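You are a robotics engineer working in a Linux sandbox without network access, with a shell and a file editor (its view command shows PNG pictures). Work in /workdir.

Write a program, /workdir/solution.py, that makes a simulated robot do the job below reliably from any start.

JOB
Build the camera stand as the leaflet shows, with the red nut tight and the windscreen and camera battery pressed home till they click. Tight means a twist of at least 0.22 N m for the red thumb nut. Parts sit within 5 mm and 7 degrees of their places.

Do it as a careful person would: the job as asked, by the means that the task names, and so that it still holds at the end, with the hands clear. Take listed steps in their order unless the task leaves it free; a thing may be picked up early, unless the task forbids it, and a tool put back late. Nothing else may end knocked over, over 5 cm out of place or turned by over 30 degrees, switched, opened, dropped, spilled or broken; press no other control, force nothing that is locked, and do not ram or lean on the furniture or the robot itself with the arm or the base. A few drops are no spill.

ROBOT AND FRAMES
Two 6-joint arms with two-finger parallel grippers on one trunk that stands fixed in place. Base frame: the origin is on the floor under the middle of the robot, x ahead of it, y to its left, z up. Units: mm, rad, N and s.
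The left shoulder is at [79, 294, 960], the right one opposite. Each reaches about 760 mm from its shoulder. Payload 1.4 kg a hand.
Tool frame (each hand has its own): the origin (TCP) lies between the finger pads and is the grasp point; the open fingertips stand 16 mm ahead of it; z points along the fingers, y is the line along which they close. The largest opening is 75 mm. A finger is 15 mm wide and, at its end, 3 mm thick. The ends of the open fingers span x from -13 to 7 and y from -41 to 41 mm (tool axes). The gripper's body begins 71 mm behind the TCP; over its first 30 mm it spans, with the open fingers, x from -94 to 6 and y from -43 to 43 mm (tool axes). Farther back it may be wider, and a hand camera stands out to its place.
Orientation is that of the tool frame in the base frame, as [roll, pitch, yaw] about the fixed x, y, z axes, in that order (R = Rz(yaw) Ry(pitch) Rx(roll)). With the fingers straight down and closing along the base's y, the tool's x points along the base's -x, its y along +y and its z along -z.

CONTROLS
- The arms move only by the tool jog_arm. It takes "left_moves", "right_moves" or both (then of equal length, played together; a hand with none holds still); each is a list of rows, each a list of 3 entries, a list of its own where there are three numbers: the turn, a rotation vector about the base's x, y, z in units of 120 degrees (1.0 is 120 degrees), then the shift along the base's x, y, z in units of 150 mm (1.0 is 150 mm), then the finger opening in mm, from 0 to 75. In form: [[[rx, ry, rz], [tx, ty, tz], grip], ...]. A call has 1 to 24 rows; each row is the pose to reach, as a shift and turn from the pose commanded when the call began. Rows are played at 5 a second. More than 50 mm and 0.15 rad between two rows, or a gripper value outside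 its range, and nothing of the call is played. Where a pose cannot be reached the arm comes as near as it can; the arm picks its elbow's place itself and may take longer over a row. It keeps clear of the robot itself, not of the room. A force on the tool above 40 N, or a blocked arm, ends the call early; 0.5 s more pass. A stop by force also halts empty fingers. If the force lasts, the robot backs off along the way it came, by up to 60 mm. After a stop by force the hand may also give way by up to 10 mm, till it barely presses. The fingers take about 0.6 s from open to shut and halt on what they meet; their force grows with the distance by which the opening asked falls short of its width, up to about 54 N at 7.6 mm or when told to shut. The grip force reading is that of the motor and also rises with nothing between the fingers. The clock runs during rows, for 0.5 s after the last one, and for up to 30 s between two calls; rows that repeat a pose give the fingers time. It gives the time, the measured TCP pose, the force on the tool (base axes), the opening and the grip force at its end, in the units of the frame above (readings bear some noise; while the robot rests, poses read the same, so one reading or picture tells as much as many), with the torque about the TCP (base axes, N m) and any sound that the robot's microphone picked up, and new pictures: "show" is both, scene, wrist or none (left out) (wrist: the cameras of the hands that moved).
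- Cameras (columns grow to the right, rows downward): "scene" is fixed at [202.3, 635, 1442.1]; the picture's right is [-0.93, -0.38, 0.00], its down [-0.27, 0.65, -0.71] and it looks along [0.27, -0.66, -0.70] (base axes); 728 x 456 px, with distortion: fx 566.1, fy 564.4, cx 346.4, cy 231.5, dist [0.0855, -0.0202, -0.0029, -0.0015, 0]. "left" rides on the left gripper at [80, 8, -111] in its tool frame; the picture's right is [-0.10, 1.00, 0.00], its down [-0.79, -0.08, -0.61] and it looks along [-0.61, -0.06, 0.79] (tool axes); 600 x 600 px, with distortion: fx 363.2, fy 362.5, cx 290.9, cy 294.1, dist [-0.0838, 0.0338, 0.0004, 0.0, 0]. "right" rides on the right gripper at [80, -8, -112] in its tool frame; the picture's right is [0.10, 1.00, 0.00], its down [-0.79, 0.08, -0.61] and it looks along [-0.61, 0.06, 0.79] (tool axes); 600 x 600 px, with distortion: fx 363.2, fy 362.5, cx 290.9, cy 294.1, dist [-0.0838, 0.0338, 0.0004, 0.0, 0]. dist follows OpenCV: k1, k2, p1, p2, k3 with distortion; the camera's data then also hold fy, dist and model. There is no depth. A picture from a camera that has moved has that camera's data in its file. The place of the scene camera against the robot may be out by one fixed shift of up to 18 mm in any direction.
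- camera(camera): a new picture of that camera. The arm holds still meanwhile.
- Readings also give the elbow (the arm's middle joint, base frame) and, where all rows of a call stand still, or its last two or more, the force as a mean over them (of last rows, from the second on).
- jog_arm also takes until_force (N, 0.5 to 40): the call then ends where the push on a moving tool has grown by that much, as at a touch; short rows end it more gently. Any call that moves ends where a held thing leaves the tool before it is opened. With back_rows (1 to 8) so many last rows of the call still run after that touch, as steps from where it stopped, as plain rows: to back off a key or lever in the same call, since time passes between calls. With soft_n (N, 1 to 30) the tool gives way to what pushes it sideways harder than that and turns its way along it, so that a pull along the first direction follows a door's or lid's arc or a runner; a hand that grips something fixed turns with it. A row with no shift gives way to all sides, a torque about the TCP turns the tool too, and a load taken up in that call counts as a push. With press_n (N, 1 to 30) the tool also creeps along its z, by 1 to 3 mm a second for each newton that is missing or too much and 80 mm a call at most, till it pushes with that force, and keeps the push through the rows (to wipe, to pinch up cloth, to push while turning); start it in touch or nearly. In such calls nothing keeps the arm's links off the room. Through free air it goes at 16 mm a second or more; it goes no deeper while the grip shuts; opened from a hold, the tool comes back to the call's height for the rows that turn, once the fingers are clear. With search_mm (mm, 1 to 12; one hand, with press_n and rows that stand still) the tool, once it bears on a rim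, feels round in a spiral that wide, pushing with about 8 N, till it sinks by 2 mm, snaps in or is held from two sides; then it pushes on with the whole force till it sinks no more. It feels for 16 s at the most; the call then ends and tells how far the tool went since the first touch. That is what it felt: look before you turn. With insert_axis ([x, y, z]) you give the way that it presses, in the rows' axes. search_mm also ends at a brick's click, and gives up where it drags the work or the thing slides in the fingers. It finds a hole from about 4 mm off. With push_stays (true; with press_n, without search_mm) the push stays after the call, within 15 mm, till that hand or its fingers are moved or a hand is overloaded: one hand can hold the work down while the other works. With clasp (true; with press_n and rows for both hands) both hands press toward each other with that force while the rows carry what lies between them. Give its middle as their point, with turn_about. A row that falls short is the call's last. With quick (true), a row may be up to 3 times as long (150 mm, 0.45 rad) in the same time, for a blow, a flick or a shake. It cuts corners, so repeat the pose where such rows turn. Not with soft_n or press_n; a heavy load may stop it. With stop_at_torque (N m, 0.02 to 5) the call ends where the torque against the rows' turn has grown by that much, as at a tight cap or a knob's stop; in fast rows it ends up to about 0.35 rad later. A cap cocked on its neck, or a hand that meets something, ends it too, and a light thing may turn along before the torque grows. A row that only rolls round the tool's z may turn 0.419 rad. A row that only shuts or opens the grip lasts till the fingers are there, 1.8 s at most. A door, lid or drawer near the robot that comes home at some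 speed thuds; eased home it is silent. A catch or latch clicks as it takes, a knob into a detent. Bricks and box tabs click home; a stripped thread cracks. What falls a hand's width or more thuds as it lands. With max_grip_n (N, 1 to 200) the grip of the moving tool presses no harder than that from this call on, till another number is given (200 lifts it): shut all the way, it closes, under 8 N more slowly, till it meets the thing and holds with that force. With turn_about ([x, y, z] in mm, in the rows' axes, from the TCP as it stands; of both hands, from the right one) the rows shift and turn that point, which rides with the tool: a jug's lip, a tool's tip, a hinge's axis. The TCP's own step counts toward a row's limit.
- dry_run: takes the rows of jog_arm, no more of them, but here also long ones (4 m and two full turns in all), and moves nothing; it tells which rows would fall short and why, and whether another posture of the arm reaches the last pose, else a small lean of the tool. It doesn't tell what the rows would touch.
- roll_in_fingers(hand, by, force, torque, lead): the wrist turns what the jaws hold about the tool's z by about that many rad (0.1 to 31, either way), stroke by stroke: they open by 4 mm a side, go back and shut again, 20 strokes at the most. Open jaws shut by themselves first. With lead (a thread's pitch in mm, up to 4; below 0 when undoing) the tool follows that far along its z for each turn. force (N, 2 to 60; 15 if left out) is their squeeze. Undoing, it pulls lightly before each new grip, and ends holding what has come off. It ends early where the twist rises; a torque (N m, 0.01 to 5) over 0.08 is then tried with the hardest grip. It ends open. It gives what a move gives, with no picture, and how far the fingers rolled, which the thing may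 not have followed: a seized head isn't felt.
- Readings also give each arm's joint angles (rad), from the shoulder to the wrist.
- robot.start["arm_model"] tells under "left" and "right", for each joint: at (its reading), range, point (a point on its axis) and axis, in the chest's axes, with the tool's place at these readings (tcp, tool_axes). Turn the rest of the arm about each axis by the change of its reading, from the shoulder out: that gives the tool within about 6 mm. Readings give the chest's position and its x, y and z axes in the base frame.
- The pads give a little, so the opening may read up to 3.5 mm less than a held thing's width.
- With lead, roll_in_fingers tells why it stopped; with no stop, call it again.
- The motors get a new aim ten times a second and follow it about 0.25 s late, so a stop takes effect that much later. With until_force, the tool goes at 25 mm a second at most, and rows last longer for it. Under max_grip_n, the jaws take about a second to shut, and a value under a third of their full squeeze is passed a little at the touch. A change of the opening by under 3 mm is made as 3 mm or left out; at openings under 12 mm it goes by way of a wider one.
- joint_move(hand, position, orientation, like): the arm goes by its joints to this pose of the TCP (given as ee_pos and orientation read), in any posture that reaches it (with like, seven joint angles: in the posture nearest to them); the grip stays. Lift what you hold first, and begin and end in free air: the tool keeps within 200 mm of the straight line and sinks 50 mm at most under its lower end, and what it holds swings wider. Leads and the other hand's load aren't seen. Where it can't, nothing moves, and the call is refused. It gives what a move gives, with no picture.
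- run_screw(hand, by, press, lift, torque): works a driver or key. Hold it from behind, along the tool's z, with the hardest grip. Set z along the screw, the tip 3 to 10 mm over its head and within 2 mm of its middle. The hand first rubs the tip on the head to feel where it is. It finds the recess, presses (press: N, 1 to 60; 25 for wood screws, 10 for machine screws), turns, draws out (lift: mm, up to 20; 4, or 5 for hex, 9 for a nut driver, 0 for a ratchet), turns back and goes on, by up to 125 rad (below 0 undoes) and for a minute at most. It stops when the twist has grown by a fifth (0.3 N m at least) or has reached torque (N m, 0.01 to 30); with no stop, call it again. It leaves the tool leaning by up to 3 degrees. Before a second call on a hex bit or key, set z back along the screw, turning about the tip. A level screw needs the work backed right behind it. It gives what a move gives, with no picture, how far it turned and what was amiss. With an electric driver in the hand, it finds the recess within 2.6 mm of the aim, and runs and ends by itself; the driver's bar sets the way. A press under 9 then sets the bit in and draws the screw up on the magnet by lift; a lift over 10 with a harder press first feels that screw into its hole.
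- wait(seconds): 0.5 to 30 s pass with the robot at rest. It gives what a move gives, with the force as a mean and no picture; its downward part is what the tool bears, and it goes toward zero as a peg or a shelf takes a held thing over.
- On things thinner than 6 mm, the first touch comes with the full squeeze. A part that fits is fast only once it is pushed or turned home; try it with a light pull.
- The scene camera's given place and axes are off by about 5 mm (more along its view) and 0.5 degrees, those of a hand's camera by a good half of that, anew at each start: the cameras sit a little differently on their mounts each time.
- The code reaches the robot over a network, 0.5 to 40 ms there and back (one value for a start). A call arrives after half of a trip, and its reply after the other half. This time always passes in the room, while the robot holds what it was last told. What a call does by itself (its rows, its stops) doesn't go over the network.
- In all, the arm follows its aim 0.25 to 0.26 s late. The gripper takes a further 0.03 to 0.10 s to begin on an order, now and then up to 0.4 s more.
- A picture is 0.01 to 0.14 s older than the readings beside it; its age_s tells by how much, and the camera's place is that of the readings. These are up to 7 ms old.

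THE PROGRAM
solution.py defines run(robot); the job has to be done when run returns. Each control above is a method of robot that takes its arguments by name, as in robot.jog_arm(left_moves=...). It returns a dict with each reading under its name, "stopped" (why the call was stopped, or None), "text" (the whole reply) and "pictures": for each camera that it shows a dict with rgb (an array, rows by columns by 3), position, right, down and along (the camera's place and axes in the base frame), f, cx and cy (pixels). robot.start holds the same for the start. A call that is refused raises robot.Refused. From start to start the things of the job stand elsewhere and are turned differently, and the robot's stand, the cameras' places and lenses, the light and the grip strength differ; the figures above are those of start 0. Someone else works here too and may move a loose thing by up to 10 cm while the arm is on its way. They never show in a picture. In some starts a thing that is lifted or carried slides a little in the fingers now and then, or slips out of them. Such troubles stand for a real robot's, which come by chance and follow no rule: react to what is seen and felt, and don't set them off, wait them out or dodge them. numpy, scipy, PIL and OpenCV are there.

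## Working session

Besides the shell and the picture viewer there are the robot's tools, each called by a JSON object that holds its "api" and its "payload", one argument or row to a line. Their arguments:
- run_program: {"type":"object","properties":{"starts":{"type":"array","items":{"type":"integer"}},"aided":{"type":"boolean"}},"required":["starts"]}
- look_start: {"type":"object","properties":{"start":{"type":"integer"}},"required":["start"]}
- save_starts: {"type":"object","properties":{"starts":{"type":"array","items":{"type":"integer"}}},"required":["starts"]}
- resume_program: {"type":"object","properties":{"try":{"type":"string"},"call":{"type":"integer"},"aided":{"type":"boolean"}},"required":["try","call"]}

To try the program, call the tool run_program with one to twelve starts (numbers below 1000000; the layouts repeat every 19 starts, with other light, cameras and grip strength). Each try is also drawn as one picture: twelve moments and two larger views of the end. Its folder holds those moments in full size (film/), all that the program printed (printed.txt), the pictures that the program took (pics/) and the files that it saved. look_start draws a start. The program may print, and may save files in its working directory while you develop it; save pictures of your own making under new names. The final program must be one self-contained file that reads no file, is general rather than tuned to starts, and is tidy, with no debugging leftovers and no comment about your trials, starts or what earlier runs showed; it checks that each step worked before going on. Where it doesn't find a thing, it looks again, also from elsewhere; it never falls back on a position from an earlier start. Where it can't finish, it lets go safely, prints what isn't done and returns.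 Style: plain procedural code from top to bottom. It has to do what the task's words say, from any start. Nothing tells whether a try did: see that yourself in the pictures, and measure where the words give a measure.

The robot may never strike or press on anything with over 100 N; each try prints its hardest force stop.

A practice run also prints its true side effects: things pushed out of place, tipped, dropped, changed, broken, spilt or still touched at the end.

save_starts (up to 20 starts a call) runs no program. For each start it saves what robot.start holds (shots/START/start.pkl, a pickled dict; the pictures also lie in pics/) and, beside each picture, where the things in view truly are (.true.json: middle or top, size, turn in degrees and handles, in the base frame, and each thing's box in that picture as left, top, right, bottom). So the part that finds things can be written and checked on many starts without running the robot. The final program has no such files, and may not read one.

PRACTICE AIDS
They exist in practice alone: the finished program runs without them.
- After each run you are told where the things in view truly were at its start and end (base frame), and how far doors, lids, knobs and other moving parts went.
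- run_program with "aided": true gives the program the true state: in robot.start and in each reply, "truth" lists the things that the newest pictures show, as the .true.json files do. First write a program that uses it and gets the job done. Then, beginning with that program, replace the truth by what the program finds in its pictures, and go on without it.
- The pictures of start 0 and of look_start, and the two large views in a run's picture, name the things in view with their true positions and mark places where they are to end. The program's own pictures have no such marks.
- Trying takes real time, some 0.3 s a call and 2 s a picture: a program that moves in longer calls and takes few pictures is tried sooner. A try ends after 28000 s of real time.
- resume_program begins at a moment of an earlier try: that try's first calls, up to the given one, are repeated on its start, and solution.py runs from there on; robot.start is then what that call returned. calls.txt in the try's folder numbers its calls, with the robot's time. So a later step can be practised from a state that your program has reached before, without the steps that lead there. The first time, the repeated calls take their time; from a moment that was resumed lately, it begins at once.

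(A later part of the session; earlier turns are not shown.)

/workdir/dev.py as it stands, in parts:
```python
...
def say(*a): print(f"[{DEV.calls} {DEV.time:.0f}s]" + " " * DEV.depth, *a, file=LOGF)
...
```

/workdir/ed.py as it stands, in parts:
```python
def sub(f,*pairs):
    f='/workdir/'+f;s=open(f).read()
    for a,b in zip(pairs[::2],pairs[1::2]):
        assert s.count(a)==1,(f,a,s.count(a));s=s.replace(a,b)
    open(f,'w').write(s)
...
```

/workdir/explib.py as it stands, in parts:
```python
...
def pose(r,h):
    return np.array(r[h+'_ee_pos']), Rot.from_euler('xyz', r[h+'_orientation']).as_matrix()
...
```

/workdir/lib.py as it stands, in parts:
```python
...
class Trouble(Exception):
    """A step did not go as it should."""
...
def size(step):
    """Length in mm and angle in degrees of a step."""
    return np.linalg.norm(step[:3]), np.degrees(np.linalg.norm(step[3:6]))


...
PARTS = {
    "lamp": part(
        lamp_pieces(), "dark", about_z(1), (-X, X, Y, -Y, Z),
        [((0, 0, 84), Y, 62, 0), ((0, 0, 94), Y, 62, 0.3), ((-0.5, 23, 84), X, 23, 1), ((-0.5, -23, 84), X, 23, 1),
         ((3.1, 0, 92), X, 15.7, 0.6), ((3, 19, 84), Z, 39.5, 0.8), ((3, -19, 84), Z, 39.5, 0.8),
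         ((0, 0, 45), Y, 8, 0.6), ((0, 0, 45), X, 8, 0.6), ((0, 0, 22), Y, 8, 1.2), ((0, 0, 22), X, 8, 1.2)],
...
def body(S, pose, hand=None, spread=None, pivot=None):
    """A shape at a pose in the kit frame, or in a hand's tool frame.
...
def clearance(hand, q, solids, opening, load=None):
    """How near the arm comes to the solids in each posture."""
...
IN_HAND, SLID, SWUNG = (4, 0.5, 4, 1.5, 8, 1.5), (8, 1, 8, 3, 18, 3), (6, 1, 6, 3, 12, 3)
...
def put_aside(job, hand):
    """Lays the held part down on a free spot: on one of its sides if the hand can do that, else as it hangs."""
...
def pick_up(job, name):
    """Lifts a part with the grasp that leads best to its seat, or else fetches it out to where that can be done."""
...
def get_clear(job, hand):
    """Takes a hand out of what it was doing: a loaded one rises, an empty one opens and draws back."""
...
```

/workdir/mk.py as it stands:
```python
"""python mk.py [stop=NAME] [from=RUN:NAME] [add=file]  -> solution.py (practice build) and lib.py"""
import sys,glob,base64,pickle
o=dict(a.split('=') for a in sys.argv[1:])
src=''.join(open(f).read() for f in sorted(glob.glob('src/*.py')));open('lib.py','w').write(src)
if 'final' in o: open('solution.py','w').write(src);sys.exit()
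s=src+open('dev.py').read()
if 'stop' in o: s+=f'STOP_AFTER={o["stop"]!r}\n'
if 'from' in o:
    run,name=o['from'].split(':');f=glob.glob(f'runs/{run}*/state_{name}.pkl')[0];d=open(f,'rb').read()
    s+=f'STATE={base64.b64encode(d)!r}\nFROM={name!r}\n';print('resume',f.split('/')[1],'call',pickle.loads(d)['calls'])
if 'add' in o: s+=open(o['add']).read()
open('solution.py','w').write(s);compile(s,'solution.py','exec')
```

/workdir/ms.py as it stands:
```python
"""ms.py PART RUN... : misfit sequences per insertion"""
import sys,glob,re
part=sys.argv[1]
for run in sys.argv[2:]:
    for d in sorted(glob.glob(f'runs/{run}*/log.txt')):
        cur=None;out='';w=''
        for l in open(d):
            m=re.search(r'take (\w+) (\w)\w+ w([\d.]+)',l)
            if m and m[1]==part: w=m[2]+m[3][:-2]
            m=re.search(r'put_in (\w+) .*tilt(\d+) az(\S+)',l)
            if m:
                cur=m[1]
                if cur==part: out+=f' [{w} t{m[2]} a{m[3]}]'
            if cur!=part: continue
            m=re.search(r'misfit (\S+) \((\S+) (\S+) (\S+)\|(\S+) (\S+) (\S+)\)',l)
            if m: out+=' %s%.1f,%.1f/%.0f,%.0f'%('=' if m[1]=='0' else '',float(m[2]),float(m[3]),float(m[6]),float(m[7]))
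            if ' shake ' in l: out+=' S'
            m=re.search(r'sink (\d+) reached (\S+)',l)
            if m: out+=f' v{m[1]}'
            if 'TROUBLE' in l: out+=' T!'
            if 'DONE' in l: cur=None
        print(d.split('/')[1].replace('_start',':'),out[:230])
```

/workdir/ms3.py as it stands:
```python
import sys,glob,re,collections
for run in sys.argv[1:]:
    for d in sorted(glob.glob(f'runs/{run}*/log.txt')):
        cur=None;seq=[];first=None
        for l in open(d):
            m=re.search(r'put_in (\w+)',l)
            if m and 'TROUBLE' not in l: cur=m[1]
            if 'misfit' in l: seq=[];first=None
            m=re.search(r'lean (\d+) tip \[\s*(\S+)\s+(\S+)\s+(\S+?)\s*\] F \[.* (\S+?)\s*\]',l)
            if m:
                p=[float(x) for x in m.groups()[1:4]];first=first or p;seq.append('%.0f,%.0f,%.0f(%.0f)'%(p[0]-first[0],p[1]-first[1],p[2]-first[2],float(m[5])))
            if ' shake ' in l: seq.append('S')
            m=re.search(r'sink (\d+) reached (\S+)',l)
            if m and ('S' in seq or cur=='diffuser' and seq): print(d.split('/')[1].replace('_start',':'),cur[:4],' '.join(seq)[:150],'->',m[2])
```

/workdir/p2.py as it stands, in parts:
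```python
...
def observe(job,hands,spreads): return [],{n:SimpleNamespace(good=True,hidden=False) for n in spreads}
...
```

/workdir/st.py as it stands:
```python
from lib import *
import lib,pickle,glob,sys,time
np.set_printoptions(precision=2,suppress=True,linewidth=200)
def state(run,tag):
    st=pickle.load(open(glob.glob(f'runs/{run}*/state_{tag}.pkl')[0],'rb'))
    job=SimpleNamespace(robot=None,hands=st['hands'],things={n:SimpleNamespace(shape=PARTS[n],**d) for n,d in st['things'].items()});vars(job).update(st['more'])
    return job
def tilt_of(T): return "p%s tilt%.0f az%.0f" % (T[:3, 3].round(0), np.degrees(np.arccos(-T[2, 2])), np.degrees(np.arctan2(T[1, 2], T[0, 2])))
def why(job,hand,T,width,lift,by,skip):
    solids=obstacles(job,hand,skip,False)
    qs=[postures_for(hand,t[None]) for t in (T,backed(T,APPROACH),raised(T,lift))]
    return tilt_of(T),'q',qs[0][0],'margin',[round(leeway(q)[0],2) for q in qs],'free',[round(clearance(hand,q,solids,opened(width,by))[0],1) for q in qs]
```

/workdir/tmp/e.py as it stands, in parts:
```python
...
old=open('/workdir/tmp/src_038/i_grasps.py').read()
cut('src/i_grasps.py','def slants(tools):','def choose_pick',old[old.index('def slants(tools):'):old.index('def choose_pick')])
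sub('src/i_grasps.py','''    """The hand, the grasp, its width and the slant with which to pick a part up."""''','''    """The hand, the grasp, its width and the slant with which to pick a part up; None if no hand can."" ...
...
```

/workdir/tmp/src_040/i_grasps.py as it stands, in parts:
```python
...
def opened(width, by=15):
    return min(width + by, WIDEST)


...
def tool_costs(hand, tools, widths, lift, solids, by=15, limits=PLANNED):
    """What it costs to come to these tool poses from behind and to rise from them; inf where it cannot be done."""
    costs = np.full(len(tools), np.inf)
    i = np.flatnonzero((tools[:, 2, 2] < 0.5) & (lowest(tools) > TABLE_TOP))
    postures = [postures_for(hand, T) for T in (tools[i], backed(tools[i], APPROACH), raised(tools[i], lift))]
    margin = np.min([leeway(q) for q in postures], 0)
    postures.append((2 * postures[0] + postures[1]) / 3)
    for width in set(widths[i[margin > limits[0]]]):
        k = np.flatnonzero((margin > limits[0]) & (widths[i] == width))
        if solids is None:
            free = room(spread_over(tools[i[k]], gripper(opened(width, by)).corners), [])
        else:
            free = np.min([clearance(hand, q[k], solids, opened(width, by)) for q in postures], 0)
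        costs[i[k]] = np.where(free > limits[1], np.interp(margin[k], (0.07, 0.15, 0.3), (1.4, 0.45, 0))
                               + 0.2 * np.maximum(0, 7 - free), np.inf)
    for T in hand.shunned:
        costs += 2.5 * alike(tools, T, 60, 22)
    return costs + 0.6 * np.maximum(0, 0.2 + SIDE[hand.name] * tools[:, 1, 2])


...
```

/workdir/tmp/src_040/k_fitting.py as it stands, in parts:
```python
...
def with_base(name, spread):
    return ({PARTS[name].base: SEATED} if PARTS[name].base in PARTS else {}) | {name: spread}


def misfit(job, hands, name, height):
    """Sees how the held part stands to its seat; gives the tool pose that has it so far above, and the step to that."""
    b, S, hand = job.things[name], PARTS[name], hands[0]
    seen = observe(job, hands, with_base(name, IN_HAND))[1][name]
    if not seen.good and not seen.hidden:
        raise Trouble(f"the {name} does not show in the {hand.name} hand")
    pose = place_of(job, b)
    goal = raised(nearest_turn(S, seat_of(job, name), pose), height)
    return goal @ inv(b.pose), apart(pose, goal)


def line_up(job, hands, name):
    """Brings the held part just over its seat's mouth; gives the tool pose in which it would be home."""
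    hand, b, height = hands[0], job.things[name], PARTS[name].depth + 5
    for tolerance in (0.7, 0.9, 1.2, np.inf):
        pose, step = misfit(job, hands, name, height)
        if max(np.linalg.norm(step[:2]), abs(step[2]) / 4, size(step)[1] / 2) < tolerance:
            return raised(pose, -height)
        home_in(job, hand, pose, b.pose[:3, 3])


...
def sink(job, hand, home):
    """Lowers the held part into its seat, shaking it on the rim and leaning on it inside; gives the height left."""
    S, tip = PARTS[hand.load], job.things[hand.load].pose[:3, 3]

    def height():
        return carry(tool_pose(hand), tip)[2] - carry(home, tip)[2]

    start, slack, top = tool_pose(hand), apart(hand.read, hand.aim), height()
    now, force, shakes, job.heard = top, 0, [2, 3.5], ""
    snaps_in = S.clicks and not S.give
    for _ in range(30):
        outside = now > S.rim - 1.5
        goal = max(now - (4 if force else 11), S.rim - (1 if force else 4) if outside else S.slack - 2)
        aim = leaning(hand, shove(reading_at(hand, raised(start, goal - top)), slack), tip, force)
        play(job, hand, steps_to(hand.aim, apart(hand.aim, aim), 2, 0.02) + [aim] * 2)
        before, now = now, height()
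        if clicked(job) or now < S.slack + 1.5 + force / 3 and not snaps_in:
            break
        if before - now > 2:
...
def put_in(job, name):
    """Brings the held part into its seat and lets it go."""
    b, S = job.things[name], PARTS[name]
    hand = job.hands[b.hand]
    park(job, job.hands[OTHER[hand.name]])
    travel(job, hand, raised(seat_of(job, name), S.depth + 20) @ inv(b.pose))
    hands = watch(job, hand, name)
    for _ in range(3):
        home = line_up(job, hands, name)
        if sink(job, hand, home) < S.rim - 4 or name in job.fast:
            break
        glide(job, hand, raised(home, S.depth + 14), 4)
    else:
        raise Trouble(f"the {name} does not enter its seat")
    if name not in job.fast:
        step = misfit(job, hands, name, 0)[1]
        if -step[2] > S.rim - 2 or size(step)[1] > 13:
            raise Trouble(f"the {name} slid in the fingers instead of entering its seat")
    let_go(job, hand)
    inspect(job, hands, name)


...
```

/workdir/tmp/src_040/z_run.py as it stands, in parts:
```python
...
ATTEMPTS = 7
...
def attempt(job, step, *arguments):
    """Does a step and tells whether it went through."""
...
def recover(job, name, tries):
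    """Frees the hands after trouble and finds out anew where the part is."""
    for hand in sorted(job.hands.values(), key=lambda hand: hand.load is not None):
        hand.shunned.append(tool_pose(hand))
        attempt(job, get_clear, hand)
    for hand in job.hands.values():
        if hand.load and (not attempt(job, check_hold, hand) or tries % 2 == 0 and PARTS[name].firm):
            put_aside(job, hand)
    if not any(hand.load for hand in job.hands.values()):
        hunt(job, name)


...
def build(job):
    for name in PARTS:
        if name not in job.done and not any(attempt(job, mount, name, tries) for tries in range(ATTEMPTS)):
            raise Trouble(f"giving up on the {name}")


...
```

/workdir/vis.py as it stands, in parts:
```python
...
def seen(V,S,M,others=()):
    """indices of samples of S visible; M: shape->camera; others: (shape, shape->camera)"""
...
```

```bash
cd /workdir && python ms.py diffuser 037 042 043 035 | cut -c1-200; python ms3.py 037 042 043 035 033| cut -c1-200
```

```text
037:62  [r55 t45 a0] -0.8,-0.4/-1,-1 0.7,1.1/-0,-0 0.5,0.9/-0,1 v4 =-1.7,0.3/0,-0 T! T!
037:63  [l55 t51 a1] 2.9,-0.7/-8,0 -0.7,-0.0/-0,0 v3 =-3.9,0.2/4,1
037:64  [l55 t53 a0] 3.2,0.4/-8,-0 -0.4,0.1/0,1 v3 =-4.9,0.5/7,1
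037:65  [l55 t53 a-0] 3.7,-2.6/-8,-1 0.7,1.0/0,0 -0.5,-0.4/-2,-0 v3 =-5.9,-0.3/3,1
037:66  [l55 t48 a-1] 0.9,0.7/1,0 0.2,0.6/1,1 v3 =-1.7,0.1/1,0
037:67  [r55 t52 a-0] 4.0,1.3/-7,1 -0.9,-0.5/0,0 0.2,-0.1/-1,-0 v3 =-1.2,-0.7/-2,-0
037:68  [r3 t57 a90] 0.9,-3.0/1,-0 -0.5,0.8/-0,-0 1.2,-0.5/-0,-0 -0.1,0.0/-0,0 v3 =-2.2,-0.4/2,-0
037:69  [r3 t58 a90] 1.1,-1.0/0,-2 0.5,-0.2/0,0 v4 =-2.0,0.4/1,-1
037:70  [r55 t53 a-3] 2.9,-0.7/-5,-0 -0.4,0.6/-0,-1 v3 =-1.4,0.4/-0,-1
037:71  [l55 t53 a-0] 3.0,-0.6/-7,1 0.1,-0.8/-0,-0 v3 =-0.5,0.0/-1,2
037:72  [r3 t58 a90] 1.9,-1.3/1,-3 -0.0,-0.1/0,-0 v4 =-1.1,-1.1/2,-1
037:73  [r55 t42 a-1] 0.5,-1.6/-1,0 -0.5,-0.2/-0,0 v3 =-3.1,0.0/1,-0
042:86  [r55 t53 a-1] 4.1,-0.9/-6,-1 -1.2,-0.1/-2,-1 0.4,-0.8/-0,0 v4 =-5.2,0.0/5,-1
042:87  [r3 t61 a91] 3.3,1.7/1,-4 -0.9,0.9/-0,-0 -0.6,0.8/-0,1 S S v8 0.7,0.4/-1,-1 -0.2,0.1/0,-0 S v7 =-1.5,1.4/1,-2
042:88  [r3 t59 a90] 0.1,1.6/-0,-0 0.6,-1.4/0,-2 0.3,-0.3/-0,-0 v3 =-1.8,0.8/0,-0
042:89  [r55 t44 a-2] 1.9,-0.2/-1,-2 -1.1,-0.3/1,-0 0.0,0.5/-0,0 v4 =-1.9,0.1/1,1
043:90  [l55 t54 a0] 1.8,0.5/-4,2 -0.8,0.2/0,2 -0.9,-0.1/4,2 3.0,0.0/-8,-1 S v11 =2.4,-4.3/-3,-5 T! T! [l55 t30 a-1] 2.3,0.1/-3,0 -0.1,-0.4/-0,-1 v4 =-7.1,0.7/-10,1 T! [l55 t75 a-2] -0.5,1.6/-1,-1 1.8
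043:91  [r3 t58 a90] 0.6,-1.5/0,-0 -0.3,-0.6/0,-0 v3 =-1.9,-0.0/2,-0
043:92  [r55 t45 a-0] 3.0,0.8/-2,0 -1.8,0.4/2,-1 0.0,0.5/-0,-0 v4 =-1.7,-0.4/1,-1
043:93  [r55 t40 a-1] 3.2,-0.6/-3,-2 -0.6,0.4/-1,-1 v4 =-1.9,-0.2/2,-2
035:50  [r3 t44 a90] 2.4,2.1/0,-1 -0.1,-0.4/0,0 v4 =-1.8,0.1/0,1
035:51  [r55 t44 a-1] 2.0,-0.9/-1,-1 0.2,0.9/-0,-0 -0.4,0.4/0,-0 v7 =-1.0,-0.1/1,-0
035:52  [l55 t57 a2] 2.9,-0.1/-3,0 -0.3,0.9/0,0 -0.9,-0.4/-0,0 v3 =-3.9,0.1/4,1
035:53  [r3 t61 a89] 1.2,0.7/0,-1 -0.6,1.3/0,-0 -0.8,-0.7/0,0 v3 =-1.8,-0.5/2,-0
035:54  [r55 t43 a0] 3.9,1.3/-3,-0 -0.9,-0.0/-0,-1 -1.1,-0.2/1,-0 v3 =-1.8,-0.6/2,-1
035:55  [r55 t44 a-4] 1.3,1.7/1,-0 -0.6,-0.5/-0,-1 v3 =-1.7,-0.7/0,-1
035:56  [r55 t53 a-0] 3.6,0.4/-7,-1 -0.7,0.3/-0,-1 v4 =-1.4,0.4/4,-1
035:57  [r55 t55 a-1] 2.8,-1.8/-6,1 -1.2,0.4/1,-1 -0.3,0.0/0,0 v3 =-3.3,-0.1/4,0
035:58  [r55 t53 a-1] 3.9,0.2/-5,-1 -1.8,0.3/3,-0 0.2,0.5/0,-0 v8 =-2.8,0.1/1,-1
035:59  [l55 t53 a-1] 4.9,-0.4/-7,0 -0.1,-0.2/0,0 v3 =-3.5,0.6/5,0
035:60  [l3 t44 a-89] -0.4,-1.0/1,3 -0.6,-0.2/0,-0 S v10 =-1.5,0.1/1,1
035:61  [r3 t58 a90] 1.3,1.0/0,-1 -0.5,-0.6/0,0 v4 =-2.7,0.7/2,0
037:66 batt 0,0,0(3) S -1,0,-2(3) 0,-1,-5(5) 1,-2,-5(5) 0,-2,-7(4) -1,-1,-12(4) 1,-1,-13(10) 1,-1,-14(8) -0,-2,-16(12) -2,-1,-17(12) -2,-1,-21(12) -2,-1,-21(11) - -> -10.1
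037:67 batt 0,0,0(3) S -1,-2,-4(-1) 0,-1,-6(6) -1,-2,-13(5) 1,-2,-14(8) 0,-1,-15(7) 0,-2,-16(8) -0,-2,-18(12) -1,-3,-20(12) -1,-3,-20(12) -> -5.9
042:87 diff 0,0,0(2) S -0,-1,-0(4) S -1,-2,-1(2) -> 35.8
042:87 diff 0,0,0(4) S -3,-5,-9(-0) -3,-4,-17(2) -> 12.2
043:90 diff 0,0,0(3) S -6,-0,-4(-0) -5,-1,-10(5) -4,-0,-13(6) -3,1,-16(8) -3,1,-18(8) -3,1,-20(9) -> 4.8
043:92 arm 0,0,0(2) S -1,1,-2(2) 0,0,-2(4) 0,0,-3(5) -1,0,-8(6) -> 2.9
035:51 lamp 0,0,0(1) S -1,1,-1(-0) -0,0,-2(3) -0,0,-7(0) -1,0,-11(2) -1,0,-15(1) -1,-0,-20(2) -> 1.2
035:51 diff 0,0,0(1) -3,-2,-1(0) -3,-1,-9(-2) -4,-1,-16(2) -> 14.2
035:51 wind 0,0,0(5) S -1,1,-0(2) S -1,0,-0(2) -> 24.8
035:51 wind 0,0,0(6) S -0,-1,-0(4) S -1,-1,0(1) -> 25.1
035:51 wind 0,0,0(5) S -1,-0,-1(5) S -1,-0,-0(1) -> 25.2
035:51 wind 0,0,0(4) S -1,-1,-0(1) S -1,-0,-0(2) -> 24.9
035:51 wind 0,0,0(5) S -1,-0,-1(2) S -1,0,-1(2) -> 24.8
035:51 wind 0,0,0(4) S -2,0,-1(3) S -1,-0,-1(6) -> 24.8
035:57 batt 0,0,0(6) S -2,-0,-1(4) S -2,-0,-1(2) -> 22.9
035:57 batt 0,0,0(5) S -3,3,0(5) S -4,2,0(4) -> 19.2
035:57 batt 0,0,0(5) S -3,1,-0(4) S -2,2,-0(4) -> 19.1
035:57 batt 0,0,0(3) S -3,1,-0(6) S -3,1,-0(2) -> 18.7
035:57 batt 0,0,0(3) S -2,1,-0(5) S -2,1,0(4) -> 19.0
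035:57 batt 0,0,0(6) S -2,0,-0(4) S -2,1,-0(1) -> 18.6
035:57 batt 0,0,0(4) S -3,2,-1(-1) S -2,1,-0(1) -> 18.9
035:57 batt 0,0,0(3) S 0,-0,-0(0) S 0,0,-0(0) -> 19.4
035:57 batt 0,0,0(4) S 0,1,-0(3) S -1,1,-0(3) -> 19.1
035:57 batt 0,0,0(4) S 0,2,-0(1) S -0,1,-0(0) -> 18.9
035:58 diff 0,0,0(5) -0,-0,-2(3) -> 9.5
035:59 batt 0,0,0(3) S -2,-1,-5(0) -0,-0,-7(6) 0,-0,-7(6) -2,-1,-13(4) -0,-0,-14(7) -0,0,-15(8) -0,0,-16(10) -1,-1,-18(11) -2,-1,-20(12) -> -6.7
035:60 diff 0,0,0(5) S -1,4,-3(-1) -1,4,-7(2) -1,4,-12(2) -1,4,-16(2) -1,5,-20(2) -> 11.3
033:39 wind 0,0,0(3) S -4,-1,-7(0) -3,-1,-12(3) -2,-0,-14(5) -1,-0,-15(5) -1,-0,-17(6) -> 2.2
033:40 batt 0,0,0(3) S -0,-1,-4(-2) 0,0,-6(4) 0,1,-7(5) -0,-1,-13(3) 0,1,-14(7) 0,0,-16(9) -0,1,-17(8) -0,0,-18(11) -> -5.5
033:41 wind 0,0,0(5) S -1,-1,0(2) S -0,0,-0(2) -> 24.8
033:41 wind 0,0,0(4) S -1,-1,-0(2) S -1,0,-0(3) -> 24.6
033:41 wind 0,0,0(5) S -0,-0,-0(2) S 0,-0,0(2) -> 25.2
033:41 wind 0,0,0(5) S -0,-0,0(2) S -1,1,-0(3) -> 25.7
033:41 wind 0,0,0(5) S -0,0,-0(1) S -1,0,-1(3) -> 25.6
033:41 wind 0,0,0(5) S -0,-1,-1(3) S 1,-0,-0(-1) -> 26.2
033:43 diff 0,0,0(1) -> 11.3
033:43 batt 0,0,0(6) S -6,-1,-6(-0) -4,-2,-6(6) -4,-2,-7(6) -5,-3,-14(4) -4,-2,-15(11) -5,-2,-16(11) -6,-3,-19(11) -6,-3,-19(11) -6,-3,-20(14) -> -6.9
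033:46 wind 0,0,0(3) S -3,-1,-8(-0) -2,-1,-15(3) -1,-0,-18(5) -> 2.0
033:47 post 0,0,0(2) S -1,2,0(-2) S -1,0,1(-1) -> 36.3
```

```bash
cd /workdir && cp -r src tmp/src_043 && python - <<'E'
from ed import *
sub('src/k_fitting.py',
'''    seen = observe(job, hands, with_base(name, IN_HAND))[1][name]
    if not seen.good and not seen.hidden:
        raise Trouble(f"the {name} does not show in the {hand.name} hand")
''','''    seen = observe(job, hands, with_base(name, IN_HAND))[1]
    if not seen[name].good and not seen[name].hidden:
        raise Trouble(f"the {name} does not show in the {hand.name} hand")
    if S.base in seen and seen[S.base].seen > 100 and seen[S.base].share < 0.6:
        job.done -= set(list(PARTS)[list(PARTS).index(S.base):])
        raise Trouble(f"the {S.base} no longer shows in its place")
''',
'for tolerance in (0.7, 0.9, 1.2, np.inf):','for tolerance in (0.7, 0.9, 1.2, 1.4, 1.7, 2, np.inf):',
'''    now, force, shakes, job.heard = top, 0, [2, 3.5], ""
    snaps_in = S.clicks and not S.give
''','''    held_by_edges, snaps_in = hand.held_width > 10 * np.ptp(S.corners, axis=0).min(), S.clicks and not S.give
    now, force, shakes, job.heard = top, 0, [] if held_by_edges else [2, 3.5], ""
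''',
'if -step[2] > S.rim - 2 or size(step)[1] > 13:','if -step[2] > S.rim - 2 or abs(step[1]) > 3.5 or size(step)[1] > 13:')
sub('src/i_grasps.py',
'''            free = np.min([clearance(hand, q[k], solids, opened(width, by)) for q in postures], 0)
''','''            free = np.min([clearance(hand, q[k], solids, opened(width, by)) for q in postures]
                          + [clearance(hand, postures[0][k], solids, width) + 3], 0)
''')
sub('src/z_run.py',
'''        if hand.load and (not attempt(job, check_hold, hand) or tries % 2 == 0 and PARTS[name].firm):
''','''        if hand.load and (not attempt(job, check_hold, hand) or hand.load != name
                          or tries % 2 == 0 and PARTS[name].firm):
''',
'''    for name in PARTS:
        if name not in job.done and not any(attempt(job, mount, name, tries) for tries in range(ATTEMPTS)):
            raise Trouble(f"giving up on the {name}")
''','''    """Works on the first part of the leaflet that is not in its place, till there is none."""
    tries = dict.fromkeys(PARTS, 0)
    while len(job.done) < len(PARTS):
        name = next(name for name in PARTS if name not in job.done)
        if tries[name] == ATTEMPTS:
            raise Trouble(f"giving up on the {name}")
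        attempt(job, mount, name, tries[name])
        tries[name] += 1
''')
E
python mk.py && python lint.py; cat p2.py | head -60; cat hold.py | head -40
```

```text
unused global run
attrs never read set()
no docstring []
"""python p2.py FIRST LAST : the planner alone on random layouts (perfect arms and eyes)"""
import os; os.environ['OMP_NUM_THREADS']=os.environ['OPENBLAS_NUM_THREADS']='1'
import lib,sys,time,lay,pickle,traceback
from lib import *
from st import tilt_of
cv2.setNumThreads(1)
ZONES=dict(lamp=(55,190,-200,110),arm=(-60,125,170,375),camera=(-170,-30,-200,110),nut=(-172,60,-165,200),windscreen=(-175,25,-190,155),battery=(-145,175,-400,-170))
def layout(seed):
    rng=np.random.default_rng(seed);kit=lay.KITS[int(rng.integers(19))];things={}
    for n in ('post','microphone','diffuser'): things[n]=holder_poses(PARTS[n])[0]
    fixed=[(S,np.eye(4)) for S in FIXTURES];plate=[(solid([KIT.pieces[2]]),np.eye(4))]
    for n,z in ZONES.items():
        S=PARTS[n]
        for k in range(2000):
            rest=S.rests[int(rng.choice(3,p=(.6,.3,.1))) if n=='lamp' else 0]
            T=frame((rng.uniform(*z[:2]),rng.uniform(*z[2:]),0))@spin(Z,rng.uniform(0,360))@rest
            P=carry(T,S.skin);g=ground(P)
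            if g.max()>0 or (g.min()<g.max() and ground(carry(T,S.core),-6)<0): continue
            T=raised(T,g.max());P=carry(T,S.skin)
            if room(P,fixed,floor=False)>1 and room(P,plate+[(LEAFLET,np.eye(4)),(TRAY,np.eye(4))],floor=False)>6 and room(P,[(PARTS[m].__dict__ and PARTS[m],U) for m,U in things.items()],floor=False)>14 and P[:,0].min()+kit[0]>205: break
        things[n]=T
    return kit,things
def fake(kit,things):
    hands={}
    for n in HANDS:
        h=hands[n]=SimpleNamespace(name=n,errors=USUAL_ERRORS,doubt=np.diag(ERROR_SIZES**2),kit=frame((*kit,745)),mount=frame((80,8*SIDE[n],-111))@spin(Y,-37.7)@spin(Z,90),white=None,grip=75,load=None,width=75,shunned=[],held_width=0,leans=False,force=np.zeros(3))
        h.read=frame((290,420*SIDE[n],1010))@spin(Y,180);h.q=h.q_seen=backward(n,h.read)[0];h.aim=h.read
    return SimpleNamespace(robot=SimpleNamespace(Refused=KeyboardInterrupt),hands=hands,things={n:body(PARTS[n],T) for n,T in things.items()},heard='',done=set(),lost={},fast=set())
LOG=[];W=[0]
def play(job,hand,poses,may_stop=False,**o):
    hand.aim=hand.read=poses[-1];hand.q=backward(hand.name,hand.read)[0];hand.width=hand.grip or (hand.held_width if hand.load else W[0]);return False
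def observe(job,hands,spreads): return [],{n:SimpleNamespace(good=True,hidden=False) for n in spreads}
def sink(job,hand,home): glide(job,hand,raised(home,PARTS[hand.load].slack));return 0
def inspect(job,hands,name): job.things[name].pose=seat_of(job,name);job.fast.add(name) if PARTS[name].clicks else 0
def hunt(job,name,views=()):
    b=job.things[name];job.things['unknown']=body(LOW_THINGS,np.eye(4))
    try: look_at(job,square(20,20,30,b.pose[:2,3]),(300,350,400,250),from_above)
    finally: del job.things['unknown']
_take=take
def take(job,hand,name,grasp,width,slant=np.eye(4),excess=3):
    W[0]=width;LOG.append('%s%s'%('H' if job.things[name].hand else 'p','!%d'%width if excess>3 else '' if np.allclose(slant,np.eye(4)) else '~'));_take(job,hand,name,grasp,width,slant)
def attempt(job,step,*a):
    try: step(job,*a);return True
    except (Trouble,ValueError,LookupError) as e: LOG.append('<%s: %s>'%(traceback.extract_tb(sys.exc_info()[2])[-2].name,e));return False
for f in (play,observe,sink,inspect,hunt,take,attempt): setattr(lib,f.__name__,f)
lib.look=lambda job,hand,V=None:None;lib.screw_down=lambda job:widest_stroke(job)
def sim(job,only=None):
    for n,S in PARTS.items():
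        if hasattr(S,'grasps'):
            if not hasattr(S,'costs0'): S.costs0=S.grasps.costs.copy()
            S.grasps.costs=S.costs0.copy()
        else: S.costs0=grasps_of(S).costs.copy()
        LOG.append(' '+n[:3]+':' if not only or n in only else '');at=carry(job.things[n].pose,S.middle)
        if (only and n not in only) or not any(attempt(job,mount,n,t) for t in range(4)):
            if not only or n in only: LOG.append('FAIL at %s'%at.round())
            job.things[n]=body(S,seat_of(job,n));job.done.add(n)
            for h in job.hands.values():
                h.load=None;h.grip=75;play(job,h,[frame((290,420*SIDE[h.name],1010))@spin(Y,180)])
if __name__=='__main__':
    for seed in (map(int,sys.argv[1].split(',')) if sys.argv[2]=='-' else range(int(sys.argv[1]),int(sys.argv[2]))):

# practice test: the battery is first put into its holder, then all is surveyed afresh
_survey3 = survey
def survey(job):
    global fit_mount
    _survey3(job)
    S = PARTS["battery"]; old = dict(vars(S))
    vars(S).update(base="kit", seat=frame((-90, -250, 0)), depth=10, rim=10, clicks=False, push=4, slack=0)
    for tries in range(3):
        if attempt(job, _mount, "battery", tries): break
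    say("HELD", carry(job.things["battery"].pose, S.middle), job.things["battery"].pose[2, :3])
    vars(S).update(old); job.done.clear()
    for hand in job.hands.values(): park(job, hand); hand.shunned = []
    job.things.clear(); job.lost.clear()
    for hand in job.hands.values(): hand.errors, hand.doubt = USUAL_ERRORS, np.diag(ERROR_SIZES ** 2)
    fit_mount = lambda hand, V: None
    _survey3(job)
```

```bash
cd /workdir && cat > steal.py <<'E'

# practice test: a part that was put in is taken out again behind the program's back
_mount5, _recover5, STEAL = mount, recover, SimpleNamespace(names=None, name=None)
def mount(job, name, tries):
    if STEAL.names is None:
        k = int(job.robot.start["pictures"]["left"]["rgb"].sum()) % 2
        STEAL.names = [{"lamp", "post"}, {"microphone", "camera"}][k]; say("TEST STEAL", STEAL.names)
    _mount5(job, name, tries)
    if name in STEAL.names:
        STEAL.names.discard(name); b = job.things[name]; seated = b.pose; b.rivals = []
        pick_up(job, name)
        if job.things[name].hand: put_aside(job, job.hands[job.things[name].hand])
        job.things["ghost"] = job.things[name]; job.things[name] = body(PARTS[name], seated); job.things[name].rivals = []; STEAL.name = name
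        say("STOLEN", name, job.things["ghost"].pose[:3, 3])
def recover(job, name, tries):
    if name == STEAL.name and "ghost" in job.things:
        for hand in job.hands.values():
            if hand.load: get_clear(job, hand); put_aside(job, hand)
        del job.things["ghost"]
    _recover5(job, name, tries)
E
python mk.py add=steal.py; (timeout 550 python p2.py 40 48 2>&1 | cut -c1-220)
```

```text
Traceback (most recent call last):
  File "/workdir/p2.py", line 61, in <module>
    t=time.time();kit,things=pickle.load(open(f"tmp/lay/{seed}.pkl","rb"));LOG.clear();sim(fake(kit,things),sys.argv[3:]);print(seed,kit,''.join(LOG),'%.0fs'%(time.time()-t),flush=True)
                                                                                       ~~~^^^^^^^^^^^^^^^^^^^^^^^^^^^^^^^
  File "/workdir/p2.py", line 54, in sim
    if (only and n not in only) or not any(attempt(job,mount,n,t) for t in range(4)):
                                       ~~~^^^^^^^^^^^^^^^^^^^^^^^^^^^^^^^^^^^^^^^^^^
  File "/workdir/p2.py", line 54, in <genexpr>
    if (only and n not in only) or not any(attempt(job,mount,n,t) for t in range(4)):
                                           ~~~~~~~^^^^^^^^^^^^^^^
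  File "/workdir/p2.py", line 43, in attempt
    try: step(job,*a);return True
         ~~~~^^^^^^^^
  File "/workdir/lib.py", line 2335, in mount
    bring_home(job, name)
    ~~~~~~~~~~^^^^^^^^^^^
  File "/workdir/lib.py", line 2255, in bring_home
    return put_in(job, name)
  File "/workdir/lib.py", line 2129, in put_in
    home = line_up(job, hands, name)
  File "/workdir/lib.py", line 2037, in line_up
    pose, step = misfit(job, hands, name, height)
                 ~~~~~~^^^^^^^^^^^^^^^^^^^^^^^^^^
  File "/workdir/lib.py", line 2025, in misfit
    if S.base in seen and seen[S.base].seen > 100 and seen[S.base].share < 0.6:
                          ^^^^^^^^^^^^^^^^^
AttributeError: 'types.SimpleNamespace' object has no attribute 'seen'
```

```bash
cd /workdir && sed -i 's/SimpleNamespace(good=True,hidden=False)/SimpleNamespace(good=True,hidden=False,seen=0)/' p2.py && (timeout 570 python p2.py 40 44 > tmp/a.txt 2>&1 & timeout 570 python p2.py 44 48 > tmp/b.txt 2>&1; wait; cat tmp/a.txt tmp/b.txt | cut -c1-220)
```

```text
40 (498, 0)  lam:pp dif:p mic:p win:p pos:p arm:pH nut:p cam:p bat:p 42s
41 (398, 50)  lam:pH dif:p mic:p win:p pos:p arm:pp nut:p cam:p bat:pp 65s
42 (448, 0)  lam:pp dif:p mic:p win:pp pos:p arm:p nut:p cam:p bat:p 91s
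43 (448, 150)  lam:pp dif:p mic:p win:p pos:p arm:p nut:p cam:p bat:p 26s
44 (398, 50)  lam:pH dif:p mic:p win:p pos:p arm:p nut:p cam:p bat:p 50s
45 (448, -50)  lam:p~p dif:p mic:p win:p pos:p arm:pp nut:p cam:p bat:pp 72s
46 (448, 150)  lam:pH dif:p mic:p win:p pos:p arm:pp nut:p cam:p bat:pp 43s
47 (448, 0)  lam:pH dif:p mic:p win:p pos:p arm:p nut:p cam:pp bat:p 28s
```

{"api": "run_program", "payload": {
  "starts": [94,95,96,97]
}}

```text
start 94: the program ran to its end; ended at 1019 s after 250 calls; force stops 0; side effects: none; picture: runs/044_start94/film.png
truly, at the start (base frame, mm): silver post middle [603.0, 175.0, 839.0], turned -90.0 degrees; blue camera arm middle [504.0, 239.0, 755.0], turned 155.0 degrees; black camera middle [372.0, -71.0, 774.0], turned -18.0 degrees; small lamp middle [638.0, 65.0, 757.0], turned -23.0 degrees; white diffuser middle [528.0, -255.0, 770.0], turned -90.0 degrees; silver microphone middle [618.0, -270.0, 789.0], turned -90.0 degrees; red thumb nut middle [542.0, 138.0, 756.0], turned -102.0 degrees; yellow camera battery middle [478.0, -209.0, 751.0], turned 34.0 degrees; orange windscreen middle [361.0, -173.0, 759.0], turned 150.0 degrees
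truly, at the end (base frame, mm): silver post middle [603.0, 175.0, 839.0], turned -90.0 degrees; blue camera arm middle [476.0, 249.0, 755.0], turned 159.0 degrees; black camera middle [372.0, -71.0, 774.0], turned -18.0 degrees; small lamp middle [484.0, 1.0, 765.0], turned -89.0 degrees; white diffuser middle [413.0, 150.0, 746.0], turned -91.0 degrees; silver microphone middle [618.0, -270.0, 789.0], turned -90.0 degrees; red thumb nut middle [542.0, 138.0, 756.0], turned -102.0 degrees; yellow camera battery middle [478.0, -209.0, 751.0], turned 34.0 degrees; orange windscreen middle [361.0, -173.0, 759.0], turned 150.0 degrees
[110] the lamp no longer shows in its place
[127] the lamp is not where it was
[154] the lamp is not to be found
[181] the lamp is not to be found
[208] the lamp is not to be found
[235] the lamp is not to be found
[247] the lamp is not where it was
[247] giving up on the lamp
Not done: lamp, diffuser, microphone, windscreen, post, arm, nut, camera, battery

start 95: the program ran to its end; ended at 1191 s after 359 calls; force stops 0; side effects: none; picture: runs/044_start95/film.png
truly, at the start (base frame, mm): silver post middle [603.0, 175.0, 839.0], turned -90.0 degrees; blue camera arm middle [506.0, 303.0, 755.0], turned -9.0 degrees; black camera middle [357.0, 54.0, 774.0], turned 93.0 degrees; small lamp middle [638.0, -52.0, 757.0], turned 3.0 degrees; white diffuser middle [528.0, -255.0, 770.0], turned -90.0 degrees; silver microphone middle [618.0, -270.0, 789.0], turned -90.0 degrees; red thumb nut middle [419.0, 189.0, 756.0], turned -26.0 degrees; yellow camera battery middle [570.0, -352.0, 746.0], turned -163.0 degrees; orange windscreen middle [337.0, -110.0, 760.0], turned -77.0 degrees; stand plate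 middle [498.0, 0.0, 767.0], turned -90.0 degrees; grey kit board middle [508.0, 0.0, 755.0], turned -90.0 degrees
truly, at the end (base frame, mm): silver post middle [603.0, 175.0, 839.0], turned -90.0 degrees; blue camera arm middle [506.0, 303.0, 755.0], turned -9.0 degrees; black camera middle [357.0, 54.0, 774.0], turned 93.0 degrees; small lamp middle [559.0, 76.0, 805.0], turned -89.0 degrees; white diffuser middle [553.0, 77.0, 845.0], turned -89.0 degrees; silver microphone middle [466.0, 0.0, 797.0], turned -91.0 degrees; red thumb nut middle [419.0, 189.0, 756.0], turned -26.0 degrees; yellow camera battery middle [570.0, -352.0, 746.0], turned -163.0 degrees; orange windscreen middle [378.0, -80.0, 759.0], turned 89.0 degrees
[156] the microphone no longer shows in its place
[194] the microphone is not to be found
[226] the microphone is not to be found
[258] the microphone is not to be found
[291] the microphone is not to be found
[323] the microphone is not to be found
[356] the microphone is not to be found
[356] giving up on the microphone
Not done: microphone, windscreen, post, arm, nut, camera, battery

start 96: the program ran to its end; ended at 1343 s after 573 calls; force stops 0; side effects: none; picture: runs/044_start96/film.png
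truly, at the start (base frame, mm): silver post middle [553.0, 175.0, 839.0], turned -90.0 degrees; blue camera arm middle [508.0, 363.0, 753.0], turned -172.0 degrees; black camera middle [395.0, -182.0, 775.0], turned -6.0 degrees; small lamp middle [587.0, -120.0, 757.0], turned 35.0 degrees; white diffuser middle [478.0, -255.0, 770.0], turned -90.0 degrees; silver microphone middle [568.0, -270.0, 789.0], turned -90.0 degrees; red thumb nut middle [304.0, 15.0, 756.0], turned 109.0 degrees; yellow camera battery middle [455.0, -325.0, 748.0], turned -77.0 degrees; orange windscreen middle [314.0, -86.0, 759.0], turned -120.0 degrees; stand plate middle [448.0, 0.0, 767.0], turned -90.0 degrees; grey kit board middle [458.0, 0.0, 755.0], turned -90.0 degrees
truly, at the end (base frame, mm): silver post middle [509.0, 0.0, 847.0], turned -90.0 degrees; blue camera arm middle [463.0, 0.0, 923.0], turned -90.0 degrees; black camera middle [428.0, 0.0, 933.0], turned -90.0 degrees; silver microphone middle [510.0, -76.0, 797.0], turned -114.0 degrees; red thumb nut middle [507.0, 0.0, 939.0], turned 139.0 degrees; yellow camera battery middle [427.0, 0.0, 959.0], turned 90.0 degrees; orange windscreen middle [510.0, -76.0, 836.0], turned 123.0 degrees
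[142] the microphone no longer shows in its place
[444] the battery is not where it was
[479] the camera no longer shows in its place
The camera stand is built.

start 97: the program ran to its end; ended at 1783 s after 308 calls; force stops 0; side effects: none; picture: runs/044_start97/film.png
truly, at the start (base frame, mm): silver post middle [603.0, 275.0, 839.0], turned -90.0 degrees; blue camera arm middle [578.0, 376.0, 755.0], turned -173.0 degrees; black camera middle [363.0, -56.0, 774.0], turned -101.0 degrees; small lamp middle [635.0, -12.0, 757.0], turned -26.0 degrees; white diffuser middle [528.0, -155.0, 770.0], turned -90.0 degrees; silver microphone middle [618.0, -170.0, 789.0], turned -90.0 degrees; red thumb nut middle [357.0, 239.0, 756.0], turned -43.0 degrees; yellow camera battery middle [498.0, -289.0, 746.0], turned 54.0 degrees; orange windscreen middle [364.0, 110.0, 759.0], turned 1.0 degrees; stand plate middle [498.0, 100.0, 767.0], turned -90.0 degrees; grey kit board middle [508.0, 100.0, 755.0], turned -90.0 degrees
truly, at the end (base frame, mm): silver post middle [603.0, 275.0, 839.0], turned -90.0 degrees; blue camera arm middle [578.0, 376.0, 755.0], turned -173.0 degrees; black camera middle [363.0, -56.0, 774.0], turned -101.0 degrees; small lamp middle [480.0, 60.0, 805.0], turned -91.0 degrees; white diffuser middle [463.0, 337.0, 746.0], turned -89.0 degrees; silver microphone middle [618.0, -170.0, 789.0], turned -90.0 degrees; red thumb nut middle [357.0, 239.0, 756.0], turned -43.0 degrees; yellow camera battery middle [498.0, -289.0, 746.0], turned 54.0 degrees; orange windscreen middle [364.0, 110.0, 759.0], turned 1.0 degrees
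[84] the lamp no longer shows in its place
[128] the lamp is not to be found
[164] the lamp is not to be found
[196] the lamp is not to be found
[232] the lamp is not to be found
[268] the lamp is not to be found
[305] the lamp is not to be found
[305] giving up on the lamp
Not done: lamp, diffuser, microphone, windscreen, post, arm, nut, camera, battery
```

```bash
cd /workdir && for s in 94 95; do echo == $s; grep -nE "STOLEN|TROUBLE|hunt|adopt|look_at|take|put_aside|make_sure" runs/044_start$s/log.txt | sed -n '10,52p' | cut -c1-150; done; cat k7.py; cat vw.py | head -30
```

```text
== 94
13:[17 41s] make_sure lamp [2845, 2159] [] calls 0 changed False
14:[17 41s] take lamp left w39.5 slant[0. 0. 0.]0 p[141.   30.5  20.7] tilt45 az-22 grasp [  8.4 -13.6  84. ] [-0.7 -0.7  0. ]
19:[28 92s] take lamp right w62.0 slant[0. 0. 0.]0 p[-90.6 -23.1 138.6] tilt79 az66 grasp [-2.6  0.  84.7] [ 1.   0.  -0.3]
24:[42 126s] take lamp left w8.0 slant[0. 0. 0.]0 p[-74.6 -72.9 123.6] tilt77 az-73 grasp [ 0.   0.  42.3] [0. 0. 1.]
29:[54 149s] take lamp right w62.0 slant[0. 0. 0.]0 p[ -71.8 -172.6   96.7] tilt57 az67 grasp [-2.3  0.  85.3] [ 0.9  0.  -0.5]
43:[84 203s] make_sure lamp [589, 336] [] calls 0 changed False
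45:[84 203s] make_sure lamp [] [] calls 0 changed False
46:[86 211s] take lamp left w62.0 slant[0. 0. 0.]0 p[59.1 76.1 93.4] tilt46 az-0 grasp [-1.9  0.  85.9] [ 0.7  0.  -0.7]
49:[93 223s] put_aside lamp
51:[97 233s] STOLEN lamp [-21.9   1.8   9.2]
53:[97 233s] make_sure diffuser [160] [] calls 0 changed False
54:[98 240s] take diffuser right w55.0 slant[0. 0. 0.]0 p[  18.7 -254.9   50.5] tilt61 az-0 grasp [-11.    0.   50.3] [ 0.9  0.  -0.5]
59:[110 263s] TROUBLE mount:2527 mount:2491 mount:2335 bring_home:2255 put_in:2129 line_up:2037 misfit:2450 misfit:2027 Trouble('the lamp no longer sh
61:[112 268s] put_aside diffuser
63:[119 284s] hunt lamp
64:[123 295s]   look_at v033 left [61.8 76.1 59. ] kit 0.90
65:[123 295s]   adopt lamp [232.2 292.3   5. ] up [ 1. -0.  0.] 0.68 0.82 142 [221]
66:[125 306s]   look_at v034 left [235.3 269.1   5.5] kit 0.81
67:[125 306s]   adopt lamp [ -0.9 272.6  11.6] up [ 1. -0.  0.] 0.64 0.70 204 [142]
68:[125 306s] make_sure lamp [142] [] calls 0 changed False
69:[125 306s] take lamp left w39.5 slant[0. 0. 0.]0 p[-12.9 313.1  25. ] tilt44 az-24 grasp [ 12. -28.  84.] [-0.7  0.7  0. ]
71:[127 322s] TROUBLE mount:2527 mount:2491 mount:2335 bring_home:2250 pick_up:1927 take:1825 Trouble('the lamp is not where it was')
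73:[129 324s] hunt lamp
74:[132 331s]   look_at v036 left [ -0.9 272.6  11.6] kit 0.87
75:[134 339s]   look_at v037 left [ 40. 300.  50.] kit 0.87
76:[136 348s]   look_at v038 left [-110.  200.   50.] kit 0.94
77:[138 360s]   look_at v039 left [-100.  380.   50.] kit 0.92
78:[140 372s]   look_at v040 left [130. 130.  50.] kit 0.87
79:[142 383s]   look_at v041 left [-110.    0.   50.] kit 0.89
80:[146 402s]   look_at v042 right [ 130. -100.   50.] kit 0.81
81:[148 414s]   look_at v043 right [-120. -200.   50.] kit 0.90
82:[150 424s]   look_at v044 right [  40. -300.   50.] kit 0.93
83:[152 435s]   look_at v045 right [ 170. -330.   50.] kit 0.93
84:[154 445s]   look_at v046 right [-100. -380.   50.] kit 0.90
85:[154 445s] TROUBLE mount:2527 mount:2491 mount:2330 recover:2539 recover:2323 hunt:1448 Trouble('the lamp is not to be found')
87:[156 455s] hunt lamp
88:[159 464s]   look_at v047 left [ -0.9 272.6  11.6] kit 0.93
89:[161 470s]   look_at v048 left [ 40. 300.  50.] kit 0.94
90:[163 480s]   look_at v049 left [-110.  200.   50.] kit 0.94
91:[165 488s]   look_at v050 left [-100.  380.   50.] kit 0.93
92:[167 500s]   look_at v051 left [130. 130.  50.] kit 0.87
93:[169 513s]   look_at v052 left [-110.    0.   50.] kit 0.90
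94:[173 534s]   look_at v053 right [ 130. -100.   50.] kit 0.81
== 95
13:[17 42s] make_sure lamp [2498, 1836] [] calls 0 changed False
14:[17 42s] take lamp right w39.5 slant[0. 0. 0.]0 p[155.6 -83.2  21.4] tilt46 az3 grasp [  8.4 -13.6  84. ] [-0.7 -0.7  0. ]
19:[28 90s] take lamp left w62.0 slant[0. 0. 0.]0 p[-126.4 -188.9  117.7] tilt70 az-69 grasp [-1.9  0.  85.9] [ 0.7  0.  -0.7]
36:[61 147s] make_sure lamp [633, 368] [] calls 0 changed False
39:[61 147s] make_sure diffuser [147] [] calls 0 changed False
40:[62 155s] take diffuser right w55.0 slant[0. 0. 0.]0 p[  18.7 -254.9   50.6] tilt60 az-0 grasp [-11.    0.   50.3] [ 0.9  0.  -0.5]
56:[88 196s] make_sure microphone [179] [] calls 0 changed False
57:[89 203s] take microphone right w16.0 slant[0. 0. 0.]0 p[ 117.3 -270.7   59.5] tilt61 az15 grasp [-2.3  0.  59.4] [ 0.9  0.  -0.5]
72:[114 238s] make_sure microphone [] [] calls 0 changed False
73:[115 243s] take microphone right w16.0 slant[0. 0. 0.]0 p[ 60.7 -77.3  64.6] tilt46 az30 grasp [-1.9  0.  59.9] [ 0.7  0.  -0.7]
76:[122 254s] put_aside microphone
78:[126 264s] STOLEN microphone [-27.8   4.1   9.7]
80:[128 269s]   look_at v045 right [-171.1 -111.1   11.7] kit 0.75
81:[128 269s] make_sure windscreen [0, 0] [1.0, -1.0] calls 2 changed False
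82:[128 269s] take windscreen right w30.0 slant[0. 0. 0.]0 p[-165.9 -111.1   21.3] tilt17 az14 grasp [-7.7  0.  22. ] [1. 0. 0.]
88:[143 338s] make_sure windscreen [] [1.0, -1.0] calls 0 changed False
89:[143 338s] take windscreen right w30.0 slant[0. 0. 0.]0 p[-117.5  -84.3   22.3] tilt15 az120 grasp [ 7.4  0.  24. ] [-1.   0.  -0.3]
94:[156 373s] TROUBLE mount:2527 mount:2491 mount:2335 bring_home:2255 put_in:2129 line_up:2037 misfit:2450 misfit:2027 Trouble('the microphone no lon
96:[158 377s] put_aside windscreen
98:[165 395s] hunt microphone
99:[167 400s]   look_at v053 right [ 62.3 -76.2  52. ] kit 0.86
100:[169 408s]   look_at v054 right [ 62.5 -76.3  49.7] kit 0.87
101:[171 413s]   look_at v055 right [ 130. -100.   50.] kit 0.82
102:[173 420s]   look_at v056 right [-110.    0.   50.] kit 0.89
103:[176 434s]   look_at v057 left [130. 130.  50.] kit 0.84
104:[179 447s]   look_at v058 right [-120. -200.   50.] kit 0.85
105:[181 453s]   look_at v059 right [  40. -300.   50.] kit 0.85
106:[183 460s]   look_at v060 right [ 170. -330.   50.] kit 0.90
107:[186 473s]   look_at v061 left [-110.  200.   50.] kit 0.89
108:[189 485s]   look_at v062 right [-100. -380.   50.] kit 0.85
109:[192 497s]   look_at v063 left [ 40. 300.  50.] kit 0.89
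110:[194 506s]   look_at v064 left [-100.  380.   50.] kit 0.94
111:[194 506s] TROUBLE mount:2527 mount:2491 mount:2330 recover:2539 recover:2323 hunt:1448 Trouble('the microphone is not to be found')
113:[196 512s] hunt microphone
114:[199 519s]   look_at v065 right [ 62.3 -76.2  52. ] kit 0.82
115:[201 526s]   look_at v066 right [ 62.5 -76.3  49.7] kit 0.86
116:[203 532s]   look_at v067 right [ 130. -100.   50.] kit 0.84
117:[206 545s]   look_at v068 left [-110.    0.   50.] kit 0.88
118:[208 553s]   look_at v069 left [130. 130.  50.] kit 0.84
119:[211 567s]   look_at v070 right [-120. -200.   50.] kit 0.84
120:[213 574s]   look_at v071 right [  40. -300.   50.] kit 0.83
121:[215 582s]   look_at v072 right [ 170. -330.   50.] kit 0.85
122:[218 597s]   look_at v073 left [-110.  200.   50.] kit 0.89
"""python k7.py RUN PART v1 v2 ... : search on saved views"""
from vw import *
import time
def find(run,name,ns,show=True):
    views=[load(run,n) for n in ns];job=SimpleNamespace(hands={},things={n:body(PARTS[n],t[2]) for n,t in views[0].things.items() if n!=name})
    t=time.time();f=search(job,name,views,holder_poses(PARTS[name]))
    print(run,name,ns,'%.0fs'%(time.time()-t),*['\n     %s up %s %.2f/%.2f/%d area %d patch %d borne %d score %d'%(carry(b.pose,b.shape.middle).round(1),b.pose[2,:3].round(2),b.share,b.match,b.seen,b.area,b.patch,b.borne,b.score) for b in f[:2]])
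    return views,f
if __name__=='__main__':
  if len(sys.argv)>1: find(sys.argv[1],sys.argv[2],[int(a) for a in sys.argv[3:]])
  else:
    for s,name,nss in ((100,'diffuser',[[27],[27,28]]),(101,'diffuser',[[19],[19,20]]),(103,'diffuser',[[24],[24,25]]),(102,'microphone',[[40],[44],[49],[51],[56],[58]]),(104,'microphone',[[41],[41,42],[43],[49,50],[54,55]]),(106,'microphone',[[35],[36],[41,42]]),(107,'microphone',[[33],[34],[38,39],[43],[44],[46,47]])):
        for ns in nss: find(f'030_start{s}',name,ns)
from lib import *
import pickle,glob,sys
np.set_printoptions(precision=2,suppress=True,linewidth=200)
def load(run,n):
    d=pickle.load(open(glob.glob(f'runs/{run}*/v{n:03d}.pkl')[0],'rb'));raw=cv2.imdecode(d['pic']['rgb'],1)
    V=view(dict(d['pic'],rgb=raw),d['hand']);V.raw=raw;V.tool,V.mount,V.doubt,V.white,V.things,V.tag=d['tool'],d['mount'],d['doubt'],d['white'],d['things'],d['tag']
    V.robot=[body(solid([prism(a,b) for a,b in ps]),T,h) for h,T,ps in d['robot']]
    return V
def crop(V,centre,half,px=340,items=(),gamma=.7):
    centre=np.array(centre,float);c=pixels(V,centre);hw=half*363/np.linalg.norm(lens_pose(V)[:3,3]-centre);sc=px/(2*hw)
    up=pixels(V,centre+Z)-c;A=cv2.getRotationMatrix2D((float(c[0]),float(c[1])),np.degrees(np.arctan2(up[0],-up[1])),sc);A[:,2]+=px/2-c
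    im=cv2.warpAffine((255*(V.raw[:,:,::-1]/255.)**gamma).astype(np.uint8),A,(px,px),flags=cv2.INTER_CUBIC)
    for S,T in items:
        i=edges_in_sight(V,S,T,[(o.shape,body_pose(V,o),1) for o in V.robot])[::2]
        for u in pixels(V,carry(T,S.P[i]))@A[:,:2].T+A[:,2]: cv2.circle(im,(int(u[0]*8),int(u[1]*8)),4,(255,0,255),-1,cv2.LINE_AA,3)
    return im
def sheet(ims,c=3):
    c=min(c,len(ims));ims=list(ims)
    while len(ims)%c: ims.append(0*ims[0])
    cv2.imwrite('tmp/m.png',np.vstack([np.hstack(ims[i:i+c]) for i in range(0,len(ims),c)]))
if __name__=='__main__':
    sheet([cv2.resize(load(sys.argv[1],int(n)).raw[::-1,::-1,::-1],(400,400),interpolation=cv2.INTER_AREA) for n in sys.argv[2:]])
```

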